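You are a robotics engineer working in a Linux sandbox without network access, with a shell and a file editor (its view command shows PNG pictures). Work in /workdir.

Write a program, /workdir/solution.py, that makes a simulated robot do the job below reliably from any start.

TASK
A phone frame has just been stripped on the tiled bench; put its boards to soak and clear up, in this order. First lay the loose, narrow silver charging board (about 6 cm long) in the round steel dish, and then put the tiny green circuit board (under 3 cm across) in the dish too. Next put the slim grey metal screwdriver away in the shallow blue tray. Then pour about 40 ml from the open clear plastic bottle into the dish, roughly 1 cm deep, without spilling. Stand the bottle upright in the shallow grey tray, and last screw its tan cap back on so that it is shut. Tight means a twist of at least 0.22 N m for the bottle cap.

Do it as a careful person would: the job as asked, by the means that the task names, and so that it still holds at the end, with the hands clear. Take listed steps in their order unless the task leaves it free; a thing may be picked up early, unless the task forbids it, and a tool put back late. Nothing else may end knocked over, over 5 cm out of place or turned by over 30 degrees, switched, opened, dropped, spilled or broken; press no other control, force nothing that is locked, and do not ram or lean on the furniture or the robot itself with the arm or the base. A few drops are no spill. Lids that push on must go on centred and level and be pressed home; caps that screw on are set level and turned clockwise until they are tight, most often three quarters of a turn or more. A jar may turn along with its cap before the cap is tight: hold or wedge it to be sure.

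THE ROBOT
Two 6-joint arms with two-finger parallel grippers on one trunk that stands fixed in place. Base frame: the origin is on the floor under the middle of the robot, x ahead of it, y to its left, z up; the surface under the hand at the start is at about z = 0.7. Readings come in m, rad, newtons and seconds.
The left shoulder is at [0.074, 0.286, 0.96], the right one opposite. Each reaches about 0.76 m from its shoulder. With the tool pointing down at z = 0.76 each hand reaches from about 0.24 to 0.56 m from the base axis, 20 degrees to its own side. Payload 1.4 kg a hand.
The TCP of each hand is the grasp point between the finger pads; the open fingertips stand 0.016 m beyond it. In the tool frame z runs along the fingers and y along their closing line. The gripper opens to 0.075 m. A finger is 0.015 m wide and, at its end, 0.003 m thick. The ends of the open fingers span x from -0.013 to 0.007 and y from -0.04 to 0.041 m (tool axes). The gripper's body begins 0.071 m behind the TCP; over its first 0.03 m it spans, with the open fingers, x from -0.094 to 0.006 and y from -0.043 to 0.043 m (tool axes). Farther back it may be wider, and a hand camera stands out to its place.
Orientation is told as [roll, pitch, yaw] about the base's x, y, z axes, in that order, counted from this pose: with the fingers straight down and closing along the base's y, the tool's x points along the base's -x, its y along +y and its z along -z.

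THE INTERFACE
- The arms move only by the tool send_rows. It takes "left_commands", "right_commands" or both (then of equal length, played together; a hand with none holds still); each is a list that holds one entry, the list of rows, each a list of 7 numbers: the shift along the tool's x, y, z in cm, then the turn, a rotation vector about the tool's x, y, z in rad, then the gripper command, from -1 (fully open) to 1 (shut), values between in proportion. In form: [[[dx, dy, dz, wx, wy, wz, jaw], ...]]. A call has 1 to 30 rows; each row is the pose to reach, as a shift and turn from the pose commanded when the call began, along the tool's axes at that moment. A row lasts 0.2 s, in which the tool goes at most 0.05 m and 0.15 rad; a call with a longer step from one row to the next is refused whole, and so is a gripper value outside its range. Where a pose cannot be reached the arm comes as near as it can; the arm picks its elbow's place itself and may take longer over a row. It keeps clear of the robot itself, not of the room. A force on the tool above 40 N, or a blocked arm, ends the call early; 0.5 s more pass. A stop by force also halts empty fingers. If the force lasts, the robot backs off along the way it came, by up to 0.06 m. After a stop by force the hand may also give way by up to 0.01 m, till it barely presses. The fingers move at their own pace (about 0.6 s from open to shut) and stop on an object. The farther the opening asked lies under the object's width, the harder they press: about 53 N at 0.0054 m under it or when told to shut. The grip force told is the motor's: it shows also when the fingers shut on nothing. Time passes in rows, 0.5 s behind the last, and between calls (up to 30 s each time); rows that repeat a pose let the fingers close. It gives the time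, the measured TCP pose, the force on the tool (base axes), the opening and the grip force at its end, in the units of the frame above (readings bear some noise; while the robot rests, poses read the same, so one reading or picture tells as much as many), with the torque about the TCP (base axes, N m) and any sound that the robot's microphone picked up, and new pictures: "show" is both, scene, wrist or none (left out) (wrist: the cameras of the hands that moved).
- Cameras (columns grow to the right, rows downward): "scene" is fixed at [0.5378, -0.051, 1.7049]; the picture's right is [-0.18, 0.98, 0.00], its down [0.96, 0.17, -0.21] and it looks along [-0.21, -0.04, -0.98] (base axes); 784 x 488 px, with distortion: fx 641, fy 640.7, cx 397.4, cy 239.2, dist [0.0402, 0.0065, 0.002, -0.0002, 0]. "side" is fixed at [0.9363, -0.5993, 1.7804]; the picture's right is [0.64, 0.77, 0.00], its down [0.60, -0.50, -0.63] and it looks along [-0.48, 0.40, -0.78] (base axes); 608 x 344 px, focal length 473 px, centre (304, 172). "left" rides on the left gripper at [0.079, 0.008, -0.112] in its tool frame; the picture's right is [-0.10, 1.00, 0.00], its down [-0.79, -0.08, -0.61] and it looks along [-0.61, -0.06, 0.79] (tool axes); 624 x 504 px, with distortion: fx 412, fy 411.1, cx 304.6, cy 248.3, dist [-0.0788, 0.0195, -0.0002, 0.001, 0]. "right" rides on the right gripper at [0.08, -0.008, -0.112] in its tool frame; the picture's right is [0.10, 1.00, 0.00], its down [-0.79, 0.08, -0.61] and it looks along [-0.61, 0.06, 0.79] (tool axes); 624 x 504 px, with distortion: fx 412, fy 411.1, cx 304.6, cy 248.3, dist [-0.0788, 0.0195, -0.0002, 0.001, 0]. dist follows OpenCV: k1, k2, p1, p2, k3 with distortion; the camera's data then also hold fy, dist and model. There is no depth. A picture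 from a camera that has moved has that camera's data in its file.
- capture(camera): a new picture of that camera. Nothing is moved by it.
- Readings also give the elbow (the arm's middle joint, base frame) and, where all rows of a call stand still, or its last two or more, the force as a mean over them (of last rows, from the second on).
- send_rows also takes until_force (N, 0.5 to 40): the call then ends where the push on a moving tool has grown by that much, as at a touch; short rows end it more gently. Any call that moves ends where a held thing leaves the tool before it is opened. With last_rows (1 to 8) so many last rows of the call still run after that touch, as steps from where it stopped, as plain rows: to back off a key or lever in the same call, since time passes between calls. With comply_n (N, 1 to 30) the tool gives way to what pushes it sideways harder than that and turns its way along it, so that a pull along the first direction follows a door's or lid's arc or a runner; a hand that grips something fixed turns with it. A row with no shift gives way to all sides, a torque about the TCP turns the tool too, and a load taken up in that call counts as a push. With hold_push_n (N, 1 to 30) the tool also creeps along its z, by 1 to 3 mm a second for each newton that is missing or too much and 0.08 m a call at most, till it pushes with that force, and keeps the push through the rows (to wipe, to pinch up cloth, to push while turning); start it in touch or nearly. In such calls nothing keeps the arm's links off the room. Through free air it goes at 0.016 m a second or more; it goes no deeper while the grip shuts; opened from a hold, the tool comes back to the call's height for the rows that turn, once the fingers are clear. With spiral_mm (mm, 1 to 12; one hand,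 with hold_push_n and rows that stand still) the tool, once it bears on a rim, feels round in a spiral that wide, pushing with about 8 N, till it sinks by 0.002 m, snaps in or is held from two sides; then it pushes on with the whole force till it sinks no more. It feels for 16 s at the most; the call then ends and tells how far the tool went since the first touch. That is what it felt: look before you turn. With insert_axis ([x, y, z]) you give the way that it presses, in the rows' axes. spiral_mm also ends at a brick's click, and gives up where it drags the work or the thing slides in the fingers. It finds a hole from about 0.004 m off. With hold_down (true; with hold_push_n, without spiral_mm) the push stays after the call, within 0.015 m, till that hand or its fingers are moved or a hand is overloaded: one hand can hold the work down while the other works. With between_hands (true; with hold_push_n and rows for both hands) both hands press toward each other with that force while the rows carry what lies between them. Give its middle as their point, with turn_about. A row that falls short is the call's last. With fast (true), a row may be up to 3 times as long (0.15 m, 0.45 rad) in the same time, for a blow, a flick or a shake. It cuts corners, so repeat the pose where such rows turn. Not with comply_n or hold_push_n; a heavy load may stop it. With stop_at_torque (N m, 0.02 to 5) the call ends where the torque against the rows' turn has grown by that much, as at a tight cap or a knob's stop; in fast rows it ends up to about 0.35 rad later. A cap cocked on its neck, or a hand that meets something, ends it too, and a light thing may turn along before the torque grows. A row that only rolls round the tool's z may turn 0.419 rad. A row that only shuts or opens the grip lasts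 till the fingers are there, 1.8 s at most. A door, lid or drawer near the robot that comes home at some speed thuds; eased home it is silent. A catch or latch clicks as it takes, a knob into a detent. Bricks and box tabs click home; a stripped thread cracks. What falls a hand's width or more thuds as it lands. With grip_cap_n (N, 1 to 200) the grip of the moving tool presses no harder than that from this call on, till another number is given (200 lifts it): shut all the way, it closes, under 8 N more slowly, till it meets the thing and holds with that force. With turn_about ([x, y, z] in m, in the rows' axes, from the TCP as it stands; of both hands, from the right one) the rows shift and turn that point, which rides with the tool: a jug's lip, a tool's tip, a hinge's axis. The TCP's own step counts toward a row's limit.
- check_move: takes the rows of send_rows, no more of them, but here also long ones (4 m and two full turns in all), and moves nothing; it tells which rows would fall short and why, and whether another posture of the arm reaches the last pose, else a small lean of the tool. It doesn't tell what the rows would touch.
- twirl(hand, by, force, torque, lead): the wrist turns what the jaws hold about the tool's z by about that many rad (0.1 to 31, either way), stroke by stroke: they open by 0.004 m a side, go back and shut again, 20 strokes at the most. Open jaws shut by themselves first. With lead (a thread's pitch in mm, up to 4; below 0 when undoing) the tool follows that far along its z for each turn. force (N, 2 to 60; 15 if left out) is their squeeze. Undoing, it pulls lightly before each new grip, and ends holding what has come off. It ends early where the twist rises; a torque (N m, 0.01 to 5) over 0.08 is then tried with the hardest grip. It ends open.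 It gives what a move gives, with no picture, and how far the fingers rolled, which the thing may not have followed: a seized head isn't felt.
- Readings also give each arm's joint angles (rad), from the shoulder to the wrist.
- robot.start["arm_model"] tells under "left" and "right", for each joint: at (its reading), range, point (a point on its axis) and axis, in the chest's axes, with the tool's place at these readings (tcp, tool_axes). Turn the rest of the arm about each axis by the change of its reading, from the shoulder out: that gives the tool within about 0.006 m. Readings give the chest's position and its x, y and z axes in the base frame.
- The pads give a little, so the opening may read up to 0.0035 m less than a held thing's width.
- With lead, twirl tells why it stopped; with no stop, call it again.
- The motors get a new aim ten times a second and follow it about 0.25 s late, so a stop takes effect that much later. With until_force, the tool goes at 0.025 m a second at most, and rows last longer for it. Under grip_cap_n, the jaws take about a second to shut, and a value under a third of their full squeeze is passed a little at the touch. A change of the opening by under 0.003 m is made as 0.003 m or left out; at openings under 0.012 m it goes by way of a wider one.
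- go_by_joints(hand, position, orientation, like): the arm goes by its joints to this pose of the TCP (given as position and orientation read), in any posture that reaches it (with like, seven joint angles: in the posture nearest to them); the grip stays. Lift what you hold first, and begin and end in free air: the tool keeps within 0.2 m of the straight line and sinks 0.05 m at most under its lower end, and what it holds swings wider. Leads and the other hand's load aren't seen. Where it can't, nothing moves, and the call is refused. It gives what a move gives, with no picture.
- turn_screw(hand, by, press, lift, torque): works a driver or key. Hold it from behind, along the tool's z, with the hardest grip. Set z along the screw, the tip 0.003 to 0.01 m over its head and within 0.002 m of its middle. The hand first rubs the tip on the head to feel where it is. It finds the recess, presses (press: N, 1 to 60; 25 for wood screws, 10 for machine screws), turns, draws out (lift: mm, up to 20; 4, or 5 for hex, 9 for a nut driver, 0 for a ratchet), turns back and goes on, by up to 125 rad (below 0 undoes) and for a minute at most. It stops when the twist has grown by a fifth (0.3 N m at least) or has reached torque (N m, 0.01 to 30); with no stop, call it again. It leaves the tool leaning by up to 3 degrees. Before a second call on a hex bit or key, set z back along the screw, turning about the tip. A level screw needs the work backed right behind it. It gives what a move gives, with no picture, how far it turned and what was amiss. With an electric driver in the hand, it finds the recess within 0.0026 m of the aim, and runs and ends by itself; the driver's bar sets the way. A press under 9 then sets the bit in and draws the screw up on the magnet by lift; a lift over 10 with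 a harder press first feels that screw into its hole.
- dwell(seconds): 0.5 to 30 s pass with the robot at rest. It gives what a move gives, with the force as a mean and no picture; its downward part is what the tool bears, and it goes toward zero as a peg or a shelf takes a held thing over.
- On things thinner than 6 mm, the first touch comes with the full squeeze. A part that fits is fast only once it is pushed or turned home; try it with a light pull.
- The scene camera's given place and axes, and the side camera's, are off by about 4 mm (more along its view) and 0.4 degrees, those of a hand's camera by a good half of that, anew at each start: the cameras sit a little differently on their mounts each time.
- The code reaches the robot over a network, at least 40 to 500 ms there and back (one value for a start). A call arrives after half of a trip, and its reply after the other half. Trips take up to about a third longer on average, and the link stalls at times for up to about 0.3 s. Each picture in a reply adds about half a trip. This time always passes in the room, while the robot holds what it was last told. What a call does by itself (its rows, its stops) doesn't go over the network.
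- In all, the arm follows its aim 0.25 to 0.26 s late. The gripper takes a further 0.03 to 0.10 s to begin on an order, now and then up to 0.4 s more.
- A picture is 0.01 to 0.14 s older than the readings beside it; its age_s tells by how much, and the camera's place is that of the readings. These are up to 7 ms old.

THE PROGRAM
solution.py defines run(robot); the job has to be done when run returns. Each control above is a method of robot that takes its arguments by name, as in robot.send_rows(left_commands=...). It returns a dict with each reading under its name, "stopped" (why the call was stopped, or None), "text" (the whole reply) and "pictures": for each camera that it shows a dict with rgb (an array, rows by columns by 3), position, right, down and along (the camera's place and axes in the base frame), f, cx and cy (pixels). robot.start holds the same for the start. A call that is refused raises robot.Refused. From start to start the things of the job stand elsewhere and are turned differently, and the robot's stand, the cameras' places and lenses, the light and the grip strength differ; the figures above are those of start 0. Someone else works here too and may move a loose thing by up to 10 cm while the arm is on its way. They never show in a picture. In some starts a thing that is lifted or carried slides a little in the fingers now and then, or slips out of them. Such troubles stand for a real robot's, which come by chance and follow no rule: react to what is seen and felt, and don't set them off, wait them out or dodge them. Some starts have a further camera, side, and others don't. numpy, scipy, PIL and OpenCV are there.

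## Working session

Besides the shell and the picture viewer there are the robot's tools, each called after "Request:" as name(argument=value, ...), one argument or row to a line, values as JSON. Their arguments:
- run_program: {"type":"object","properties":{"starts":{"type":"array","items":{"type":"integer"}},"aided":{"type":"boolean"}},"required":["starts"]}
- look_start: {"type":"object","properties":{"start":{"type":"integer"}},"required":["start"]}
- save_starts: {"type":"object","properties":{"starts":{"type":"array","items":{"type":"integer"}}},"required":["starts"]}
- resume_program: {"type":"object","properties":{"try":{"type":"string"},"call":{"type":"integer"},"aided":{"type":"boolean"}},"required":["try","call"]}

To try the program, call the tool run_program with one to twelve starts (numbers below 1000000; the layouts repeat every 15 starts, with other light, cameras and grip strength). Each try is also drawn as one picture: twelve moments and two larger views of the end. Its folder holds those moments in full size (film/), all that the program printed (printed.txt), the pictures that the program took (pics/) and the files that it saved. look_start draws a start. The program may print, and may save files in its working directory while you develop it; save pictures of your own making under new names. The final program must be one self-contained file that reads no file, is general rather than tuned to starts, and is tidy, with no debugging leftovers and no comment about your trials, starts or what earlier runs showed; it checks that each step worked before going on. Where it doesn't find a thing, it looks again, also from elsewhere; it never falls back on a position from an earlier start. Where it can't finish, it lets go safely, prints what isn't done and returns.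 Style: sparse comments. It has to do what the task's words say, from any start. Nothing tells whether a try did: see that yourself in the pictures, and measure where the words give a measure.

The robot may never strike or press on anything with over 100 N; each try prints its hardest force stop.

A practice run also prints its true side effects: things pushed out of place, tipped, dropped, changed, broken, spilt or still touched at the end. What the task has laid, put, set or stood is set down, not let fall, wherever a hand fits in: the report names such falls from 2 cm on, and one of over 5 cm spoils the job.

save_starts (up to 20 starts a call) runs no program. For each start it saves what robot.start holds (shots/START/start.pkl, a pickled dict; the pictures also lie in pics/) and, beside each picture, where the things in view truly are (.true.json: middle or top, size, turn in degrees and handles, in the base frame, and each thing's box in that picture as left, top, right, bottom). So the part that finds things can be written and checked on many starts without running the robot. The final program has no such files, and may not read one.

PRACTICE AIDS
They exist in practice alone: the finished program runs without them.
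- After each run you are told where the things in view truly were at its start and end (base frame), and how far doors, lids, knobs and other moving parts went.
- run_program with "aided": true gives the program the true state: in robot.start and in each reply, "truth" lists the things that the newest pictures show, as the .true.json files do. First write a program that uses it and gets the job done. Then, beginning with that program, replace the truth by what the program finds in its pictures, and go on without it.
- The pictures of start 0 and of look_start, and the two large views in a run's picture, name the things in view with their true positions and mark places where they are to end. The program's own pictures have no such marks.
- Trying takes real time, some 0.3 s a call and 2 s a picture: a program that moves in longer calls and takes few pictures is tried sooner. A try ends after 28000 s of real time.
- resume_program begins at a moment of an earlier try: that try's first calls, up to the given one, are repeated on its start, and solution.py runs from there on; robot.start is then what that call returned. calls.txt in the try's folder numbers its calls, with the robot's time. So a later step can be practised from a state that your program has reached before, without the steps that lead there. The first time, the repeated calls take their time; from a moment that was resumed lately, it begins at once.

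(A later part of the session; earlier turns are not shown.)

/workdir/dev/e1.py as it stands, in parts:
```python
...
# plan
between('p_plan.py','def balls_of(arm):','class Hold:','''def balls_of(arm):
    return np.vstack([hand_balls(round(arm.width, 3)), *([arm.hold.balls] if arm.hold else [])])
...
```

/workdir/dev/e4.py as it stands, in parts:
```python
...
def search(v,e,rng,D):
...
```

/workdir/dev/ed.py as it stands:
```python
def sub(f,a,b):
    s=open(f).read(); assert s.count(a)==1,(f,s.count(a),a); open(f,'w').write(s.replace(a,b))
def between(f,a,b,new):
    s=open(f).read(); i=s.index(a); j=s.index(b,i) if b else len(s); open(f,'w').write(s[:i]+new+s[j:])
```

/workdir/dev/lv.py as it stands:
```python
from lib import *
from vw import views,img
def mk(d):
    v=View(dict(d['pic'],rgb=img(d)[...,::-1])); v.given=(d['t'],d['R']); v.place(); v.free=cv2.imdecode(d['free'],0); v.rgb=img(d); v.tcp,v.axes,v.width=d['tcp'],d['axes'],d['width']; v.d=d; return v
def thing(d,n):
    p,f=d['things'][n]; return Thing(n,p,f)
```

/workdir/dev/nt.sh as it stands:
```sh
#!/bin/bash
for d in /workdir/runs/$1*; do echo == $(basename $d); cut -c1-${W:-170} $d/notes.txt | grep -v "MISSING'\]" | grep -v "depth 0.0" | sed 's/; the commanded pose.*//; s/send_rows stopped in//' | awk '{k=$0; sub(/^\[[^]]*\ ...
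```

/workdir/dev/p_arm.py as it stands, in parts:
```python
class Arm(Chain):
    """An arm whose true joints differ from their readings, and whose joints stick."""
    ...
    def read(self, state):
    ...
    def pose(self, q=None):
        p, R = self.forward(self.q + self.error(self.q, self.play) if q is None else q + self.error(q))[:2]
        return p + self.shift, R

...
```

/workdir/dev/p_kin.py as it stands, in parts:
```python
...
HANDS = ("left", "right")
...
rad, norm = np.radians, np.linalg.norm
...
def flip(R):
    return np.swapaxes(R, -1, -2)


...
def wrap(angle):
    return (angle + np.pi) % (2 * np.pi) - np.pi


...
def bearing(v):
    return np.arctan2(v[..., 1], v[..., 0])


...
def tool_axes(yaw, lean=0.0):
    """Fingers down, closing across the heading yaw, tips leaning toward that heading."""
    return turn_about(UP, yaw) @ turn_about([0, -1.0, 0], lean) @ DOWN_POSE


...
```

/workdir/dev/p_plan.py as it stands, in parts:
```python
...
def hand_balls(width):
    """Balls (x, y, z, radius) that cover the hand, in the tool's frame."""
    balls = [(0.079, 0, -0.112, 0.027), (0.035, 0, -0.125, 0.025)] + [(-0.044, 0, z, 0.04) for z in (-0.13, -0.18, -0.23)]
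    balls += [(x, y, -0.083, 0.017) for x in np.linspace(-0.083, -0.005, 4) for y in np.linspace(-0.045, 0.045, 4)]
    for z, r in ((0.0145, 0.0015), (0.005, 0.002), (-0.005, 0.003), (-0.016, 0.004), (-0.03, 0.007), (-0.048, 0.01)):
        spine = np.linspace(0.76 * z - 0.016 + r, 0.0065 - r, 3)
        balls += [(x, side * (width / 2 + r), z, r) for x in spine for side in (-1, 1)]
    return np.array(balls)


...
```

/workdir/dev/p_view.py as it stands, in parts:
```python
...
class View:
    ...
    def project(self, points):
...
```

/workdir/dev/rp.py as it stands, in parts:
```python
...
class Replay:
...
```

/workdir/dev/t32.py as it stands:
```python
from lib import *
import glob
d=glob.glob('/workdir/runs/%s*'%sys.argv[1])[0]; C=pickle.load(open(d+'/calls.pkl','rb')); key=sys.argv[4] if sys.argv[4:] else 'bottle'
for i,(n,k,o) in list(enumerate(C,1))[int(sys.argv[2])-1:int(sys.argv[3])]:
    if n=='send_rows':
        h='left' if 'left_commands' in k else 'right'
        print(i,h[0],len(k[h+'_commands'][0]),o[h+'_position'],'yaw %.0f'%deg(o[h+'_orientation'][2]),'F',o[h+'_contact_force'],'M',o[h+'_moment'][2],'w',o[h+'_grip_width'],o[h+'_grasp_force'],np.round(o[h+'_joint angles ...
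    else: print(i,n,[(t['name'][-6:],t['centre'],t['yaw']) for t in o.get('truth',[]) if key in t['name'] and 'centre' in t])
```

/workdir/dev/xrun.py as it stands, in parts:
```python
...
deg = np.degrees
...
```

Request:
run_program(
  starts=[247,262,257,266],
  aided=true,
)

```text
start 247: the program ran to its end; ended at 698 s after 309 calls; force stops 1, the hardest at 40 N; side effects: none; picture: runs/057_start247/film.png
truly, at the start (base frame, m): charging board middle [0.254, 0.147, 0.702], turned 23.0 degrees; dish top [0.436, -0.008, 0.704], turned 161.0 degrees; small circuit board middle [0.376, 0.206, 0.701], turned -143.0 degrees; steel alcohol dish middle [0.436, -0.008, 0.716], turned 161.0 degrees; grey precision screwdriver middle [0.227, 0.285, 0.704], turned -103.0 degrees; board tray top [0.47, 0.24, 0.702], turned -90.0 degrees; alcohol bottle middle [0.534, -0.159, 0.778], turned -119.0 degrees; scrap tray top [0.256, -0.158, 0.702], turned 76.0 degrees; bottle cap middle [0.29, 0.04, 0.711], turned -90.0 degrees; grey scrap tray middle [0.256, -0.158, 0.712], turned 76.0 degrees; blue board tray middle [0.47, 0.24, 0.712], turned -90.0 degrees; foil tape strip middle [0.534, 0.038, 0.702], turned -90.0 degrees; foil tape tail middle [0.554, 0.038, 0.702], turned to -0.2 degrees (shut 0.0, open 100.0); stripped phone frame middle [0.55, 0.0, 0.703], turned -90.0 degrees; foil tape tail middle [0.57, 0.038, 0.702], turned to 0.2 degrees (shut 0.0, open 100.0); empty red can middle [0.516, 0.454, 0.768], turned -132.0 degrees
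truly, at the end (base frame, m): charging board middle [0.437, -0.005, 0.706], turned -40.0 degrees; dish top [0.437, -0.008, 0.704], turned 161.0 degrees; small circuit board middle [0.438, -0.008, 0.708], turned -133.0 degrees; steel alcohol dish middle [0.437, -0.008, 0.716], turned 161.0 degrees; grey precision screwdriver middle [0.468, 0.24, 0.706], turned -110.0 degrees; board tray top [0.468, 0.241, 0.702], turned -90.0 degrees; alcohol bottle middle [0.21, -0.134, 0.78], turned 88.0 degrees; scrap tray top [0.229, -0.117, 0.702], turned 79.0 degrees; bottle cap middle [0.21, -0.134, 0.85], turned -42.0 degrees; grey scrap tray middle [0.229, -0.117, 0.712], turned 79.0 degrees; empty red can middle [0.516, 0.454, 0.768], turned -132.0 degrees; stripped phone frame middle [0.55, 0.0, 0.703], turned -90.0 degrees; foil tape strip middle [0.534, 0.038, 0.702], turned -90.0 degrees; blue board tray middle [0.468, 0.241, 0.712], turned -90.0 degrees; foil tape tail middle [0.554, 0.038, 0.702], turned to -0.2 degrees (shut 0.0, open 100.0); foil tape tail middle [0.57, 0.038, 0.702], turned to 0.2 degrees (shut 0.0, open 100.0)
truly, parts that move: foil tape tail turns from 0 (shut) to 100 (open) degrees: -0.2 at the start, -0.2 to -0.2 on the way, -0.2 at the end; foil tape tail turns from 0 (shut) to 100 (open) degrees: 0.2 at the start, 0.2 to 0.2 on the way, 0.2 at the end; far board catch slides from 0 (shut) to 1 (open) mm: -0 at the start, -0 to -0 on the way, -0 at the end; near board catch slides from 0 (shut) to 1 (open) mm: -0 at the start, -0 to -0 on the way, -0 at the end; foil tape tail turns from 0 (shut) to 100 (open) degrees: -0.2 at the start, -0.2 to -0.2 on the way, -0.2 at the end
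Trying again: the chip is not between the fingers.
Trying again: the left arm was stopped: stopped in row 1 (left hand): the force on the tool passed its limit at 40 N (the readings are from after the stop); the commanded pose is now the measured one.
Trying again: the right arm was stopped: out of reach.
Trying again: a move of the right arm was refused: row 1 steps farther than a row can; nothing moved.
Trying again: a move of the right arm was refused: row 1 steps farther than a row can; nothing moved.
Trying again: a move of the right arm was refused: row 1 steps farther than a row can; nothing moved.
Trying again: a move of the right arm was refused: row 1 steps farther than a row can; nothing moved.
Trying again: a move of the right arm was refused: row 1 steps farther than a row can; nothing moved.
Trying again: a move of the right arm was refused: row 1 steps farther than a row can; nothing moved.
Trying again: a move of the right arm was refused: row 1 steps farther than a row can; nothing moved.
Trying again: a move of the right arm was refused: row 1 steps farther than a row can; nothing moved.
Trying again: a move of the right arm was refused: row 1 steps farther than a row can; nothing moved.
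Trying again: a move of the right arm was refused: row 1 steps farther than a row can; nothing moved.
Trying again: a move of the right arm was refused: row 1 steps farther than a row can; nothing moved.
Trying again: a move of the right arm was refused: row 1 steps farther than a row can; nothing moved.
Trying again: a move of the right arm was refused: row 1 steps farther than a row can; nothing moved.
Stopping: it would not work after several tries. Not done: tightening the cap.

start 262: the program ran to its end; ended at 803 s after 288 calls; force stops 0; side effects: none; picture: runs/057_start262/film.png
truly, at the start (base frame, m): charging board middle [0.254, 0.147, 0.702], turned 23.0 degrees; dish top [0.436, -0.008, 0.704], turned 161.0 degrees; small circuit board middle [0.376, 0.206, 0.701], turned -143.0 degrees; steel alcohol dish middle [0.436, -0.008, 0.716], turned 161.0 degrees; grey precision screwdriver middle [0.227, 0.285, 0.704], turned -103.0 degrees; board tray top [0.47, 0.24, 0.702], turned -90.0 degrees; alcohol bottle middle [0.534, -0.159, 0.778], turned -119.0 degrees; scrap tray top [0.256, -0.158, 0.702], turned 76.0 degrees; bottle cap middle [0.29, 0.04, 0.711], turned -90.0 degrees; grey scrap tray middle [0.256, -0.158, 0.712], turned 76.0 degrees; blue board tray middle [0.47, 0.24, 0.712], turned -90.0 degrees; foil tape strip middle [0.534, 0.038, 0.702], turned -90.0 degrees; foil tape tail middle [0.554, 0.038, 0.702], turned to -0.2 degrees (shut 0.0, open 100.0); stripped phone frame middle [0.55, 0.0, 0.703], turned -90.0 degrees; foil tape tail middle [0.57, 0.038, 0.702], turned to 0.2 degrees (shut 0.0, open 100.0); empty red can middle [0.516, 0.454, 0.768], turned -132.0 degrees
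truly, at the end (base frame, m): charging board middle [0.433, -0.006, 0.706], turned -40.0 degrees; dish top [0.434, -0.007, 0.704], turned 161.0 degrees; small circuit board middle [0.437, -0.007, 0.708], turned -130.0 degrees; steel alcohol dish middle [0.434, -0.007, 0.716], turned 161.0 degrees; grey precision screwdriver middle [0.469, 0.242, 0.706], turned -110.0 degrees; board tray top [0.47, 0.24, 0.702], turned -90.0 degrees; alcohol bottle middle [0.238, -0.157, 0.78], turned 150.0 degrees; scrap tray top [0.257, -0.158, 0.702], turned 76.0 degrees; bottle cap middle [0.238, -0.157, 0.85], turned 26.0 degrees; empty red can middle [0.516, 0.454, 0.768], turned -132.0 degrees; grey scrap tray middle [0.257, -0.158, 0.712], turned 76.0 degrees; blue board tray middle [0.47, 0.24, 0.712], turned -90.0 degrees; sponge middle [0.38, -0.708, 0.716]; narrow charger lead tip middle [0.543, -0.443, 0.703], turned 179.0 degrees; yellow power strip middle [0.554, -0.576, 0.726], turned -104.0 degrees
truly, parts that move: foil tape tail turns from 0 (shut) to 100 (open) degrees: -0.2 at the start, -0.2 to -0.2 on the way, -0.2 at the end; foil tape tail turns from 0 (shut) to 100 (open) degrees: 0.2 at the start, 0.2 to 0.2 on the way, 0.2 at the end; near board catch slides from 0 (shut) to 1 (open) mm: -0 at the start, -0 to -0 on the way, -0 at the end; far board catch slides from 0 (shut) to 1 (open) mm: -0 at the start, -0 to -0 on the way, -0 at the end
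Trying again: the chip is not between the fingers.

start 257: the program ran to its end; ended at 702 s after 275 calls; force stops 0; side effects: none; picture: runs/057_start257/film.png
truly, at the start (base frame, m): charging board middle [0.277, 0.058, 0.702], turned -78.0 degrees; dish top [0.441, -0.006, 0.704], turned 129.0 degrees; small circuit board middle [0.31, 0.193, 0.701], turned 140.0 degrees; steel alcohol dish middle [0.441, -0.006, 0.716], turned 129.0 degrees; grey precision screwdriver middle [0.35, 0.237, 0.704], turned -20.0 degrees; board tray top [0.52, 0.19, 0.702], turned -90.0 degrees; alcohol bottle middle [0.586, -0.181, 0.778], turned 163.0 degrees; scrap tray top [0.407, -0.229, 0.702], turned -73.0 degrees; bottle cap middle [0.34, -0.01, 0.711], turned -90.0 degrees; grey scrap tray middle [0.407, -0.229, 0.712], turned -73.0 degrees; blue board tray middle [0.52, 0.19, 0.712], turned -90.0 degrees; foil tape strip middle [0.584, -0.012, 0.702], turned -90.0 degrees; stripped phone frame middle [0.6, -0.05, 0.703], turned -90.0 degrees; foil tape tail middle [0.604, -0.012, 0.702], turned to -0.2 degrees (shut 0.0, open 100.0); foil tape tail middle [0.62, -0.012, 0.702], turned to 0.2 degrees (shut 0.0, open 100.0); empty red can middle [0.566, 0.404, 0.768], turned -132.0 degrees
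truly, at the end (base frame, m): charging board middle [0.441, -0.005, 0.706], turned -140.0 degrees; dish top [0.441, -0.006, 0.704], turned 129.0 degrees; small circuit board middle [0.439, -0.005, 0.708], turned 66.0 degrees; steel alcohol dish middle [0.441, -0.006, 0.716], turned 129.0 degrees; grey precision screwdriver middle [0.513, 0.189, 0.706], turned -70.0 degrees; board tray top [0.518, 0.189, 0.702], turned -90.0 degrees; alcohol bottle middle [0.396, -0.234, 0.78], turned -164.0 degrees; scrap tray top [0.407, -0.229, 0.702], turned -73.0 degrees; bottle cap middle [0.396, -0.234, 0.85], turned -20.0 degrees; grey scrap tray middle [0.407, -0.229, 0.712], turned -73.0 degrees; empty red can middle [0.566, 0.404, 0.768], turned -132.0 degrees
truly, parts that move: foil tape tail turns from 0 (shut) to 100 (open) degrees: -0.2 at the start, -0.2 to -0.2 on the way, -0.2 at the end; foil tape tail turns from 0 (shut) to 100 (open) degrees: 0.2 at the start, 0.2 to 0.2 on the way, 0.2 at the end; near board catch slides from 0 (shut) to 1 (open) mm: -0 at the start, -0 to -0 on the way, -0 at the end; far board catch slides from 0 (shut) to 1 (open) mm: -0 at the start, -0 to -0 on the way, -0 at the end; foil tape tail turns from 0 (shut) to 100 (open) degrees: -0.2 at the start, -0.2 to -0.2 on the way, -0.2 at the end
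Trying again: the chip is not between the fingers.

start 266: the program ran to its end; ended at 779 s after 274 calls; force stops 0; side effects: none; picture: runs/057_start266/film.png
truly, at the start (base frame, m): charging board middle [0.376, -0.003, 0.702], turned 118.0 degrees; dish top [0.529, -0.006, 0.704], turned -31.0 degrees; small circuit board middle [0.529, 0.183, 0.701], turned -92.0 degrees; steel alcohol dish middle [0.529, -0.006, 0.716], turned -31.0 degrees; grey precision screwdriver middle [0.497, 0.293, 0.704], turned 108.0 degrees; board tray top [0.62, 0.19, 0.702], turned -90.0 degrees; alcohol bottle middle [0.641, -0.271, 0.778], turned 92.0 degrees; scrap tray top [0.444, -0.303, 0.702], turned -81.0 degrees; grey scrap tray middle [0.444, -0.303, 0.712], turned -81.0 degrees; bottle cap middle [0.44, -0.01, 0.711], turned -90.0 degrees
truly, at the end (base frame, m): charging board middle [0.527, -0.008, 0.706], turned 119.0 degrees; dish top [0.529, -0.006, 0.704], turned -31.0 degrees; small circuit board middle [0.534, -0.01, 0.708], turned -41.0 degrees; steel alcohol dish middle [0.529, -0.006, 0.716], turned -31.0 degrees; grey precision screwdriver middle [0.589, 0.188, 0.706], turned -90.0 degrees; board tray top [0.62, 0.19, 0.702], turned -90.0 degrees; alcohol bottle middle [0.428, -0.307, 0.78], turned 116.0 degrees; scrap tray top [0.444, -0.303, 0.702], turned -81.0 degrees; bottle cap middle [0.428, -0.307, 0.85], turned -39.0 degrees; grey scrap tray middle [0.444, -0.303, 0.712], turned -81.0 degrees
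truly, parts that move: foil tape tail turns from 0 (shut) to 100 (open) degrees: -0.2 at the start, -0.2 to -0.2 on the way, -0.2 at the end; foil tape tail turns from 0 (shut) to 100 (open) degrees: 0.2 at the start, 0.2 to 0.2 on the way, 0.2 at the end; near board catch slides from 0 (shut) to 1 (open) mm: -0 at the start, -0 to -0 on the way, -0 at the end; far board catch slides from 0 (shut) to 1 (open) mm: -0 at the start, -0 to -0 on the way, -0 at the end; foil tape tail turns from 0 (shut) to 100 (open) degrees: -0.2 at the start, -0.2 to -0.2 on the way, -0.2 at the end; curved tweezers arm turns from 0 (shut) to 4 (open) degrees: -0 at the start, -0 to -0 on the way, -0 at the end; pliers handle turns from 0 (shut) to 38 (open) degrees: 0 at the start, 0 to 0 on the way, 0 at the end
Trying again: the left arm was stopped: stopped in row 2 (left hand): the held thing left the tool; the commanded pose is now the measured one.
```

```bash
cd /workdir/dev; X="refused|look |held |lies|picked|calib" W=260 ./nt.sh 057_start247 | tail -32; Q=1 python t32.py 057_start247 222 285 "scrap tray" | cut -c1-190
```

```text
== 057_start247
[69 196s] >>> Trying again: the chip is not between the fingers.
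[99 276s]  row 1 (left hand): the force on the tool passed its limit at 40 N (the readings are from after the stop)
[99 276s] >>> Trying again: the left arm was stopped: stopped in row 1 (left hand): the force on the tool passed its limit at 40 N (the readings are from after the stop)
[127 346s] bottle err [-5.3  2.4]  dz 1.0
[130 349s] bottle err [-5.5  2. ]  dz 1.1
[144 377s] check_move None ['every row is in reach']
[176 473s] depth 2.5 tilt 100.3 ml 12
[178 475s] depth 2.5 tilt 100.3 ml 12
[183 491s] depth 6.5 tilt 103.0 ml 31
[185 493s] depth 6.2 tilt 103.0 ml 29
[190 509s] depth 8.0 tilt 104.8 ml 38
[192 511s] depth 8.0 tilt 104.8 ml 38
[205 537s] bottle err [-2.7  3.7]  dz 3.9
[205 537s] stood [('bottle', [0.254, -0.159, 0.78], 0, 172.0), ('grey tray', [0.256, -0.158, 0.712], 0, 76.0)]
[219 569s] bottle err [-2.3  1.1]  dz 1.3
[223 575s] bottle err [-2.3  1.4]  dz 1.5
[230 589s] seated cap-bottle [0.0, 0.0, 73.0] yaw b 173.0 c-b 136.0 tilts 0 0 [ 2.   0.  14.5]
[235 602s] twist 100..-100 at -100 m 0.02 z -19.8 cap-bottle [0.0, 1.0, 71.0] yaw b 168.0 c-b 301.0 tilts 1 1
[241 614s] bottle err [-2.4 -0.5]  dz 2.6
[245 624s] across err [-3.6 -0.6] 
[248 626s] across err [-3.2 -0.6] 
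[260 642s] twist -68..-105 at -105 m 0.07 z -19.4 cap-bottle [0.0, 0.0, 71.0] yaw b 167.0 c-b 264.0 tilts 0 0
[267 653s] twist -68..-105 at -102 m 0.47 z -19.6 cap-bottle [0.0, 0.0, 70.0] yaw b 166.0 c-b 231.0 tilts 0 0
[275 665s] send_rows None ["right hand out of reach, approached as far as the arm can: row 3 (row 3: the arm would meet the robot's body; short by 0.001 m and 0.07 rad)"]
[277 665s] twist -68..-105 at -64 m 0.19 z -18.6 cap-bottle [0.0, 1.0, 70.0] yaw b 163.0 c-b 231.0 tilts 1 1
[277 665s] >>> Trying again: the right arm was stopped: out of reach.
[295 697s] >>> Stopping: it would not work after several tries. Not done: tightening the cap.
222 r 19 [0.2493, -0.1606, 0.8799] yaw 135 F [1.2, 1.4, 0.0] M -0.05 w 0.0319 49.9 [ 0.81 -0.04  2.27  0.94  1.55 -1.55] 
223 capture [('p tray', [0.256, -0.158, 0.712], 76.0)]
224 r 15 [0.2434, -0.1656, 0.8732] yaw 135 F [1.2, 0.7, 0.3] M 0.02 w 0.0319 50.2 [ 0.9  -0.49  2.73  0.48  1.67 -1.49] 
225 r 2 [0.2451, -0.1674, 0.8733] yaw 135 F [-0.3, 1.7, -0.7] M -0.04 w 0.0319 50.3 [ 0.89 -0.49  2.73  0.48  1.67 -1.5 ] 
226 r 6 [0.2476, -0.1642, 0.8658] yaw 135 F [2.0, -0.5, 3.0] M 0.01 w 0.0319 49.9 [ 0.89 -0.47  2.76  0.39  1.68 -1.5 ] 
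227 r 7 [0.2567, -0.1582, 0.8668] yaw 134 F [-2.8, -2.0, 1.7] M 0.07 w 0.0319 49.4 [ 0.88 -0.42  2.74  0.36  1.67 -1.51] 
228 r 16 [0.2543, -0.1608, 0.8614] yaw 135 F [-2.4, -1.6, -0.1] M -0.05 w 0.0319 49.8 [ 0.8   0.01  2.31  0.86  1.56 -1.56] 
229 r 3 [0.251, -0.1614, 0.8574] yaw 136 F [2.8, 1.4, 0.5] M -0.02 w 0.0319 50.0 [ 0.8   0.    2.33  0.84  1.56 -1.56] 
230 capture [('p tray', [0.256, -0.158, 0.712], 76.0)]
231 r 5 [0.2495, -0.1611, 0.8565] yaw 136 F [1.4, -1.1, 9.0] M 0.06 w 0.0319 50.2 [ 0.81  0.    2.33  0.83  1.56 -1.56] 
232 r 29 [0.2517, -0.1612, 0.8573] yaw 8 F [1.9, 0.7, 8.6] M 0.04 w 0.0319 49.9 [0.54 0.17 2.16 0.85 1.55 0.39] 
233 r 17 [0.252, -0.1618, 0.8559] yaw -65 F [0.8, 1.1, 8.4] M 0.02 w 0.0319 49.5 [0.42 0.01 2.33 0.83 1.55 1.55] 
234 capture [('p tray', [0.256, -0.158, 0.712], 76.0)]
235 capture [('p tray', [0.256, -0.158, 0.712], 76.0)]
236 r 5 [0.2512, -0.1604, 0.8565] yaw -65 F [-1.0, -1.5, 2.5] M 0.06 w 0.0319 49.9 [0.42 0.01 2.34 0.83 1.54 1.56] 
237 r 3 [0.2514, -0.1605, 0.8564] yaw -65 F [-0.3, 0.4, 0.6] M 0.07 w 0.0498 0.1 [0.42 0.01 2.34 0.83 1.54 1.56] 
238 r 8 [0.2519, -0.1605, 0.903] yaw -65 F [0.4, 0.4, -2.3] M -0.02 w 0.0498 0.1 [ 0.42 -0.06  2.2   1.04  1.54  1.56] 
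239 r 14 [0.2218, -0.4254, 0.9727] yaw -2 F [-0.2, 0.8, -1.3] M 0.01 w 0.0498 0.0 [-0.56 -0.1   1.95  1.31  1.56 -0.53] 
240 r 13 [0.2534, -0.1566, 0.9036] yaw -32 F [-0.2, -1.1, 1.2] M 0.07 w 0.0557 0.1 [0.46 0.03 2.12 1.02 1.54 1.01] 
241 capture [('p tray', [0.256, -0.158, 0.712], 76.0)]
242 r 7 [0.2492, -0.1602, 0.8586] yaw -32 F [1.1, 0.2, 1.2] M 0.04 w 0.0557 0.1 [0.47 0.08 2.25 0.83 1.56 1.02] 
243 l 25 [0.2416, -0.0659, 0.8184] yaw -82 F [0.9, 0.0, 2.0] M 0.0 w 0.075 0.1 [ 0.88  0.61  2.61 -1.32  0.92 -0.17] 
244 l 2 [0.2453, -0.0664, 0.8238] yaw -81 F [-1.6, 1.0, -4.7] M 0.0 w 0.075 0.0 [ 0.87  0.6   2.61 -1.31  0.92 -0.16] 
245 capture [('p tray', [0.256, -0.158, 0.712], 76.0)]
246 l 2 [0.2434, -0.0674, 0.8218] yaw -80 F [-1.0, 0.6, 0.3] M -0.04 w 0.075 0.1 [ 0.87  0.61  2.61 -1.33  0.92 -0.16] 
247 l 3 [0.2433, -0.0944, 0.8153] yaw -81 F [-0.1, 2.9, 2.8] M -0.04 w 0.075 0.1 [ 0.93  0.66  2.52 -1.3   0.98 -0.14] 
248 capture [('p tray', [0.256, -0.158, 0.712], 76.0)]
249 l 2 [0.2471, -0.0915, 0.813] yaw -79 F [-1.8, 1.2, 2.4] M 0.02 w 0.075 0.1 [ 0.92  0.67  2.51 -1.3   0.97 -0.14] 
250 l 2 [0.244, -0.1029, 0.8141] yaw -81 F [-1.7, 2.6, 4.3] M 0.0 w 0.075 0.1 [ 0.95  0.68  2.48 -1.29  0.99 -0.13] 
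251 l 2 [0.2457, -0.102, 0.8118] yaw -81 F [-1.7, 1.7, 3.1] M 0.01 w 0.075 0.1 [ 0.94  0.68  2.48 -1.28  0.99 -0.14] 
252 l 2 [0.2469, -0.1013, 0.8114] yaw -79 F [-0.6, -0.5, -3.6] M 0.03 w 0.075 0.1 [ 0.94  0.68  2.48 -1.27  0.99 -0.14] 
253 l 2 [0.2462, -0.1037, 0.8149] yaw -82 F [0.0, 0.5, 2.2] M -0.01 w 0.075 0.1 [ 0.94  0.68  2.48 -1.3   0.99 -0.13] 
254 l 12 [0.2488, -0.1553, 0.7996] yaw -82 F [-1.5, 2.5, 3.2] M -0.03 w 0.075 0.1 [ 1.02  0.8   2.27 -1.21  1.06 -0.11] 
255 l 4 [0.2494, -0.1563, 0.7995] yaw -81 F [-0.4, 1.2, 1.0] M -0.02 w 0.0675 50.4 [ 1.02  0.8   2.27 -1.21  1.07 -0.11] 
256 r 2 [0.2496, -0.1621, 0.8572] yaw -32 F [-0.1, 1.1, 1.2] M -0.03 w 0.0557 0.1 [0.46 0.09 2.25 0.83 1.55 1.02] 
257 r 4 [0.2506, -0.1611, 0.8572] yaw -32 F [-0.8, 0.4, 0.6] M -0.02 w 0.0319 50.1 [0.45 0.09 2.25 0.83 1.55 1.02] 
258 r 11 [0.2505, -0.1612, 0.8563] yaw -70 F [2.2, 1.4, 0.8] M 0.07 w 0.0319 50.2 [ 0.43 -0.01  2.36  0.82  1.55  1.64] 
259 capture [('p tray', [0.256, -0.158, 0.712], 76.0)]
260 capture [('p tray', [0.256, -0.158, 0.712], 76.0)]
261 r 3 [0.2507, -0.1613, 0.8561] yaw -70 F [3.1, 2.0, -0.9] M 0.04 w 0.0498 0.1 [ 0.43 -0.01  2.36  0.82  1.55  1.64] 
262 r 10 [0.249, -0.1613, 0.8571] yaw -32 F [-2.7, -0.9, -0.3] M -0.04 w 0.0498 0.0 [0.46 0.09 2.25 0.83 1.56 1.02] 
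263 r 2 [0.2498, -0.1608, 0.857] yaw -32 F [-1.6, -0.7, 0.6] M -0.05 w 0.0498 0.1 [0.46 0.09 2.25 0.83 1.55 1.02] 
264 r 4 [0.2495, -0.1612, 0.857] yaw -32 F [-2.7, -2.0, -0.3] M 0.0 w 0.0314 49.9 [0.46 0.09 2.25 0.83 1.56 1.02] 
265 r 11 [0.2479, -0.1619, 0.856] yaw -67 F [1.0, 2.2, 0.5] M 0.47 w 0.0314 49.9 [ 0.43 -0.01  2.36  0.83  1.55  1.59] 
266 capture [('p tray', [0.257, -0.158, 0.712], 76.0)]
267 capture [('p tray', [0.257, -0.158, 0.712], 76.0)]
268 r 3 [0.2502, -0.1623, 0.8559] yaw -69 F [2.6, 2.3, 0.4] M 0.06 w 0.0504 0.1 [ 0.43 -0.01  2.36  0.83  1.55  1.64] 
269 r 10 [0.2667, -0.1714, 0.8603] yaw -37 F [1.1, -7.9, 1.5] M -0.38 w 0.0501 0.1 [0.43 0.07 2.24 0.82 1.61 1.08] 
270 r 3 [0.2655, -0.1705, 0.8601] yaw -34 F [5.7, -11.7, 6.8] M -0.55 w 0.0501 0.1 [0.44 0.07 2.24 0.81 1.61 1.02] 
271 r 2 [0.2632, -0.1676, 0.8602] yaw -33 F [7.4, -18.5, 13.1] M -0.69 w 0.0496 0.1 [0.45 0.07 2.24 0.82 1.61 1.02] 
272 r 2 [0.2619, -0.1661, 0.86] yaw -33 F [10.3, -21.1, 15.5] M -0.86 w 0.0493 0.0 [0.45 0.08 2.24 0.82 1.6  1.02] 
273 r 2 [0.2601, -0.164, 0.8596] yaw -32 F [14.3, -24.6, 19.3] M -1.01 w 0.0493 0.0 [0.46 0.08 2.24 0.82 1.59 1.02] 
274 r 4 [0.2384, -0.1598, 0.8573] yaw -28 F [10.2, -16.0, 16.2] M -0.39 w 0.0288 50.3 [0.5  0.08 2.26 0.85 1.56 0.98] 
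275 r 11 [0.2368, -0.1599, 0.8575] yaw -29 F [10.7, -15.8, 19.7] M 0.19 w 0.0288 49.9 [0.5  0.07 2.26 0.85 1.56 1.  ] 
276 capture [('p tray', [0.256, -0.158, 0.712], 76.0)]
277 capture [('p tray', [0.256, -0.158, 0.712], 76.0)]
278 l 3 [0.2253, -0.1508, 0.7931] yaw -78 F [-5.0, 7.8, 2.0] M 0.06 w 0.075 0.1 [ 1.04  0.8   2.29 -1.21  0.99 -0.1 ] 
279 l 7 [0.2181, -0.1083, 0.7972] yaw -77 F [-1.5, -6.0, -6.1] M 0.1 w 0.075 0.1 [ 0.98  0.72  2.45 -1.24  0.91 -0.13] 
280 l 7 [0.2176, -0.0661, 0.8134] yaw -76 F [-1.4, -5.5, -6.0] M 0.04 w 0.075 0.1 [ 0.89  0.62  2.61 -1.28  0.82 -0.17] 
281 r 3 [0.1866, -0.1256, 0.8567] yaw -31 F [-0.3, -0.6, -0.2] M -0.06 w 0.0412 0.0 [0.55 0.12 2.32 0.86 1.28 1.06] 
282 l 25 [0.2092, 0.4317, 0.9681] yaw 5 F [0.9, 0.7, -0.3] M -0.01 w 0.075 0.1 [-0.64 -0.13  1.99  1.29  1.53 -0.56] 
283 r 3 [0.1851, -0.1259, 0.8566] yaw -30 F [-1.3, -0.2, -0.5] M -0.05 w 0.0532 0.0 [0.55 0.12 2.32 0.86 1.29 1.05] 
284 r 3 [0.1848, -0.1256, 0.8566] yaw -30 F [0.0, -0.9, -0.2] M -0.04 w 0.0652 0.1 [0.55 0.12 2.32 0.86 1.29 1.06] 
285 r 3 [0.1872, -0.1241, 0.8562] yaw -30 F [-0.2, -0.3, 0.3] M -0.02 w 0.075 0.1 [0.55 0.12 2.32 0.85 1.28 1.05] 
```

```bash
cd /workdir/dev; cat > t77.py <<'E'
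from rp import *
r=Replay(sys.argv[1]); ims=[]
for n in map(int,sys.argv[2:]):
    d=r.V[n]; im=img(d)
    if d['tag']=='scene':
        u=mk(d).project(np.r_[d['truth']['grey scrap tray']['centre'][:2],.9]).astype(int); im=cv2.getRectSubPix(im,(200,160),(float(u[0]),float(u[1])))
    ims.append(cv2.resize(np.uint8(255*(im/255)**.55),(624,500),interpolation=cv2.INTER_CUBIC))
cv2.imwrite('/tmp/a.png',np.vstack([np.hstack(ims[i:i+2]) for i in range(0,len(ims),2)]))
E
python t77.py 057_start247 266 267 276 277
```

```text
(no output)
```

View /tmp/a.png

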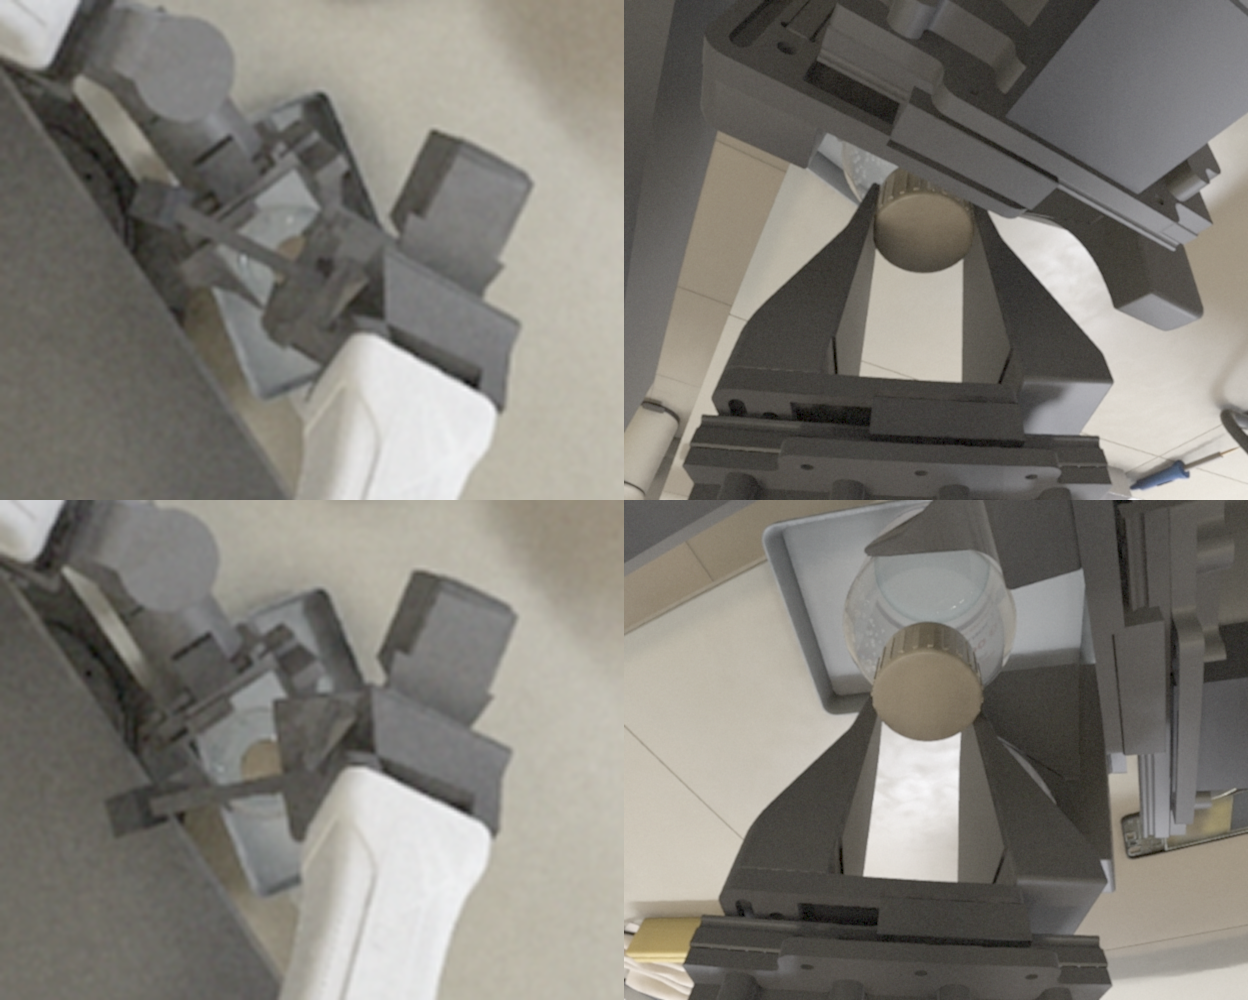

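```bash
cd /workdir/dev; cat > t78.py <<'E'
from rp import *
r=Replay('057_start247')
for n in range(254,276):
    nm,k,o=r.C[n-1]
    if nm=='send_rows': print(n,'L',o['left_position'],deg(o['left_orientation']).round(),o['left_contact_force'],o['left_moment'],o['left_grip_width'],'R',o['right_position'],deg(o['right_orientation']).round(),o['right_contact_force'],o['right_moment'])
E
python t78.py
```

```text
254 L [0.2488, -0.1553, 0.7996] [ -7. -76. -82.] [-1.5, 2.5, 3.2] [-0.07, -0.08, -0.03] 0.075 R [0.2487, -0.1604, 0.8581] [ -1.   1. -32.] [1.3, 0.0, 0.4] [0.0, 0.06, 0.04]
255 L [0.2494, -0.1563, 0.7995] [ -8. -76. -81.] [-0.4, 1.2, 1.0] [-0.04, -0.03, -0.02] 0.0675 R [0.2483, -0.1607, 0.858] [ -1.   1. -32.] [-0.8, 0.6, 1.1] [0.05, 0.08, 0.03]
256 L [0.2494, -0.1564, 0.7995] [ -8. -76. -81.] [-0.3, 1.3, 0.9] [0.0, -0.05, -0.03] 0.0675 R [0.2496, -0.1621, 0.8572] [ -1.   2. -32.] [-0.1, 1.1, 1.2] [0.0, 0.05, -0.03]
257 L [0.2489, -0.1567, 0.7995] [ -8. -76. -81.] [0.1, 0.9, 1.1] [-0.05, -0.07, -0.02] 0.0675 R [0.2506, -0.1611, 0.8572] [ -0.   2. -32.] [-0.8, 0.4, 0.6] [0.0, -0.01, -0.02]
258 L [0.2487, -0.157, 0.7996] [ -8. -76. -81.] [-0.2, 0.5, 1.6] [0.03, -0.02, -0.02] 0.0675 R [0.2505, -0.1612, 0.8563] [ -1.   1. -70.] [2.2, 1.4, 0.8] [-0.03, -0.02, 0.07]
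261 L [0.2487, -0.157, 0.7996] [ -8. -76. -81.] [-0.6, 1.2, 2.2] [0.03, -0.03, 0.01] 0.0675 R [0.2507, -0.1613, 0.8561] [ -1.   1. -70.] [3.1, 2.0, -0.9] [0.01, 0.04, 0.04]
262 L [0.2487, -0.1571, 0.7996] [ -8. -76. -81.] [0.0, 1.0, 1.9] [-0.06, -0.09, 0.03] 0.0675 R [0.249, -0.1613, 0.8571] [ -1.   2. -32.] [-2.7, -0.9, -0.3] [0.0, 0.0, -0.04]
263 L [0.2487, -0.1571, 0.7996] [ -8. -76. -81.] [-0.3, 1.2, 1.3] [0.01, -0.02, 0.0] 0.0675 R [0.2498, -0.1608, 0.857] [ -1.   1. -32.] [-1.6, -0.7, 0.6] [0.04, -0.06, -0.05]
264 L [0.2487, -0.1571, 0.7997] [ -8. -76. -81.] [-0.3, 1.6, 1.0] [0.0, 0.0, -0.02] 0.0675 R [0.2495, -0.1612, 0.857] [ -1.   1. -32.] [-2.7, -2.0, -0.3] [0.07, 0.01, 0.0]
265 L [0.2464, -0.157, 0.7995] [ -8. -76. -82.] [1.2, 1.1, 1.7] [0.24, -0.05, -0.34] 0.0675 R [0.2479, -0.1619, 0.856] [ -2.   1. -67.] [1.0, 2.2, 0.5] [-0.16, 0.02, 0.47]
268 L [0.2464, -0.157, 0.7995] [ -8. -76. -82.] [-0.4, 1.6, 2.7] [0.11, -0.04, -0.11] 0.0675 R [0.2502, -0.1623, 0.8559] [ -2.   1. -69.] [2.6, 2.3, 0.4] [-0.1, 0.03, 0.06]
269 L [0.2461, -0.1561, 0.7995] [ -8. -76. -81.] [-1.8, 3.4, 2.1] [-0.56, -0.27, 0.32] 0.0675 R [0.2667, -0.1714, 0.8603] [ -1.  -2. -37.] [1.1, -7.9, 1.5] [0.39, 0.08, -0.38]
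270 L [0.2452, -0.1549, 0.7994] [ -7. -76. -82.] [-3.3, 6.0, 2.5] [-1.19, -0.41, 0.62] 0.0675 R [0.2655, -0.1705, 0.8601] [ -0.  -2. -34.] [5.7, -11.7, 6.8] [0.65, 0.13, -0.55]
271 L [0.2441, -0.1528, 0.7997] [ -7. -76. -82.] [-5.8, 11.8, 2.1] [-1.89, -0.67, 0.97] 0.0675 R [0.2632, -0.1676, 0.8602] [ -1.  -2. -33.] [7.4, -18.5, 13.1] [1.16, 0.13, -0.69]
272 L [0.243, -0.1516, 0.7996] [ -7. -76. -82.] [-7.5, 12.5, 2.0] [-2.45, -0.7, 1.22] 0.0675 R [0.2619, -0.1661, 0.86] [ -0.  -2. -33.] [10.3, -21.1, 15.5] [1.28, 0.04, -0.86]
273 L [0.2419, -0.1503, 0.7995] [ -7. -76. -82.] [-8.7, 15.5, 2.7] [-2.92, -0.83, 1.41] 0.0675 R [0.2601, -0.164, 0.8596] [ -0.  -1. -32.] [14.3, -24.6, 19.3] [1.54, 0.03, -1.01]
274 L [0.2321, -0.1504, 0.7987] [-11. -76. -81.] [-7.3, 14.3, 4.9] [-0.36, -0.64, 0.5] 0.0675 R [0.2384, -0.1598, 0.8573] [ -2.   2. -28.] [10.2, -16.0, 16.2] [0.28, -0.4, -0.39]
275 L [0.231, -0.1502, 0.7987] [-10. -76. -83.] [-5.9, 15.7, 6.8] [0.13, -0.44, 0.09] 0.0675 R [0.2368, -0.1599, 0.8575] [ -2.   2. -29.] [10.7, -15.8, 19.7] [-0.14, -0.45, 0.19]
```

```bash
cd /workdir/dev; python - <<'E'
from ed import *
sub('p_plan.py','''    return np.array(balls)
''','''    balls += [(x, side * (width / 2 + 0.012), -0.062, 0.013) for x in np.linspace(-0.08, -0.005, 5) for side in (-1, 1)]
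    return np.array(balls)
''')
E
cat > t79.py <<'E'
from rp import *
import re
for d in sorted(glob.glob('/workdir/runs/05[2567]*')):
    r=Replay(os.path.basename(d)); A={h:Arm(r,h) for h in HANDS}
    m=re.search(r'calib \[(.*?)\] \[(.*?)\]',open(d+'/notes.txt').read())
    for h,g in zip(HANDS,m.groups()): A[h].offset[:]=rad(np.array(g.split(),float))
    I=[i for i,(n,k,o) in enumerate(r.C) if 'stop_at_torque' in k]
    if not I: continue
    i=I[0]; h='left' if 'left_commands' in r.C[i][1] else 'right'; a,b=A[h],A['left' if h=='right' else 'right']
    for x in (a,b): x.read(r.C[i-1][2])
    p,R=a.pose(); rolls=rad(np.arange(105,-106,-7.5)); r0=wrap(bearing(-R[:,0])-bearing(p-a.base)); pb,Rb=b.pose()
    B=hand_balls(.0675); cb=pb+B[:,:3]@Rb.T; out=[]
    for w in (.05,):
        H=hand_balls(w); c=p+H[:,:3]@flip(tool_axes(bearing(p-a.base)+rolls)); G=(norm(c[:,:,None]-cb,axis=3)-H[:,3,None]-B[:,3]).min((1,2))
    k0=np.abs(rolls-r0).argmin()
    print(d[-12:],h,'first %.0f'%deg(r0),'lean %.0f z %.3f'%(deg(np.arccos(-Rb[2,2])),pb[2]),'dyaw %.0f'%deg(wrap(bearing(-R[:,0])-bearing(Rb[:,2]))),np.int32(np.round(G[k0:k0+22]*1e3)),len(I))
E
OMP_NUM_THREADS=1 python t79.py
```

```text
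052_start242 right first -1 lean 75 z 0.800 dyaw 59 [-5 -6 -6 -4 -1  0  0  1  4  7  9 11  9  8  4] 2
052_start248 right first -53 lean 75 z 0.795 dyaw 55 [ 8  8  9 11 12 12 14 16] 3
052_start250 right first -60 lean 75 z 0.796 dyaw 56 [ 7  8  8 10 12 13 14] 3
052_start251 right first 30 lean 74 z 0.796 dyaw 58 [-3 -4 -3 -1  2  1  1  3  6  9 12 11 10  8  4  1 -1 -3 -6] 2
055_start240 right first -1 lean 75 z 0.796 dyaw 55 [ 2  2  2  4  6  8  8  9 11 13 11  8  7  6  6] 2
055_start241 right first -8 lean 75 z 0.793 dyaw 58 [ 6  8  8  9 10 13 13 14 15 14 13 12 10  9] 2
055_start243 right first -29 lean 75 z 0.797 dyaw 54 [ 9 10 11 14 14 15 16 17 17 17 16] 3
055_start245 right first -16 lean 75 z 0.798 dyaw 56 [-2  0 -1  0  3  5  5  6  7 10 10  7  6] 2
055_start246 right first -0 lean 75 z 0.800 dyaw 57 [ 4  7  7  7 10 13 13 12 10  8  8  7  4  2  2] 2
055_start278 right first -53 lean 74 z 0.789 dyaw 54 [ 9 10 11 13 14 14 16 18] 3
056_start249 right first -7 lean 74 z 0.796 dyaw 53 [11 13 14 16 18 19 17 15 12 10  9  9  8  5] 2
056_start252 right first -59 lean 75 z 0.800 dyaw 55 [-3 -4 -3 -1  2  2  2] 3
056_start253 right first 29 lean 74 z 0.793 dyaw 58 [ 2  4  5  5  7  9 11 12 13 15 14 11 10  9  9  6  3  0 -3] 2
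056_start254 right first -31 lean 75 z 0.800 dyaw 56 [-1 -1  0  1  4  5  5  6  9 10 12] 3
056_start259 right first -14 lean 75 z 0.795 dyaw 57 [15 18 19 20 23 24 22 20 18 15 13 11 11] 2
057_start247 right first -67 lean 75 z 0.799 dyaw 56 [ 6  6  7  9 12 12] 3
057_start257 right first 7 lean 75 z 0.799 dyaw 55 [ 1  0  1  4  5  5  6  8 11 13 14 12 10  9  8  4] 2
057_start262 right first -67 lean 75 z 0.797 dyaw 58 [ 8  8  9 12 13 13] 4
057_start266 right first 29 lean 75 z 0.801 dyaw 57 [-4 -5 -4 -1  1  0  1  3  6  8 10 11 10  9  5  2 -1 -3 -7] 2
```

```bash
cd /workdir/dev; python t32.py 057_start247 91 108 "screwdriver" | cut -c1-170; grep -n "screwdriver" /workdir/runs/057_start247/notes.txt | cut -c1-150; python t32.py 056_start247 91 100 "screwdriver" | cut -c1-170;
```

```text
91 l 21 [0.226, 0.4278, 0.9694] yaw 3 F [3.7, 1.0, 1.3] M 0.04 w 0.0339 0.0  
92 capture [('driver', [0.227, 0.285, 0.704], -103.0)]
93 capture [('driver', [0.227, 0.285, 0.704], -103.0)]
94 l 16 [0.2272, 0.2878, 0.7672] yaw 80 F [-0.6, 0.6, 1.9] M -0.05 w 0.028 0.0  
95 capture [('driver', [0.227, 0.285, 0.704], -103.0)]
96 l 5 [0.2279, 0.2851, 0.725] yaw 80 F [-1.8, -0.8, 2.0] M -0.03 w 0.028 0.1  
97 l 6 [0.2302, 0.2883, 0.7192] yaw 81 F [-1.2, 0.7, 10.8] M -0.02 w 0.028 0.1  
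98 l 5 [0.2296, 0.2883, 0.7185] yaw 80 F [-0.5, 6.2, 23.0] M -0.04 w 0.028 0.3  
99 l 5 [0.2263, 0.2869, 0.72] yaw 80 F [0.7, -0.6, 0.4] M 0.03 w 0.0078 6.4  at 40 N (the readings are from after the stop); th
100 l 3 [0.2282, 0.2878, 0.7193] yaw 80 F [-0.1, -0.6, 0.4] M 0.02 w 0.0196 0.0  
101 l 7 [0.2303, 0.2981, 0.7625] yaw 81 F [0.6, -2.0, -2.8] M 0.07 w 0.0196 0.0  
102 l 17 [0.2248, 0.4275, 0.9686] yaw 2 F [-0.4, -1.5, -3.3] M 0.02 w 0.0196 0.0  
103 capture [('driver', [0.226, 0.285, 0.704], -102.0)]
104 l 17 [0.2289, 0.2889, 0.7692] yaw 80 F [-0.3, 1.2, 2.2] M -0.04 w 0.0277 0.0  
105 capture [('driver', [0.226, 0.285, 0.704], -102.0)]
106 l 5 [0.2229, 0.2855, 0.7254] yaw 81 F [-1.0, -0.5, 0.6] M 0.03 w 0.0277 0.2  
107 l 2 [0.231, 0.286, 0.7239] yaw 80 F [-1.7, -0.3, 1.1] M -0.01 w 0.0277 0.0  
108 l 2 [0.2234, 0.2858, 0.7258] yaw 81 F [1.3, 0.1, -2.7] M 0.02 w 0.0277 0.1  
16:[95 268s] look left screwdriver err [-4.   2.2] 1.0
19:[105 295s] look left screwdriver err [-5.1 -0.2] -0.0
20:[113 309s] picked screwdriver w 0.0073 lean -16.0
21:[115 313s] held screwdriver [ 4. -1.  2.] tilt 1 vs 1
23:[123 326s] lies screwdriver True mm2 2152 seen True [('screwdriver', [0.468, 0.24, 0.706], 18, -110.0)]
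91 capture [('driver', [0.227, 0.285, 0.704], -103.0)]
92 l 5 [0.2261, 0.2872, 0.7261] yaw 80 F [-1.5, -0.8, 2.7] M 0.0 w 0.028 0.1  
93 l 2 [0.2316, 0.2876, 0.7245] yaw 80 F [-0.5, 0.3, 2.8] M 0.01 w 0.028 0.1  
94 l 2 [0.2254, 0.2864, 0.7249] yaw 80 F [0.5, -0.5, 1.4] M -0.02 w 0.028 0.1  
95 l 2 [0.2316, 0.2911, 0.7252] yaw 80 F [0.0, -0.9, 1.0] M 0.07 w 0.028 0.1  
96 l 7 [0.2286, 0.2871, 0.7189] yaw 80 F [-1.7, 3.9, 14.0] M -0.11 w 0.028 0.1  
97 l 5 [0.2288, 0.2876, 0.7185] yaw 80 F [-3.0, 6.8, 22.3] M 0.07 w 0.028 0.9  
98 l 5 [0.2309, 0.287, 0.7185] yaw 80 F [-1.3, 5.7, 21.1] M -0.02 w 0.0073 36.0  
99 l 8 [0.2278, 0.2831, 0.753] yaw 80 F [0.2, 1.1, -1.7] M 0.02 w 0.0073 36.4  
100 l 17 [0.4691, 0.2387, 0.7546] yaw 72 F [-2.3, 0.2, 0.2] M -0.07 w 0.0073 35.7  
```

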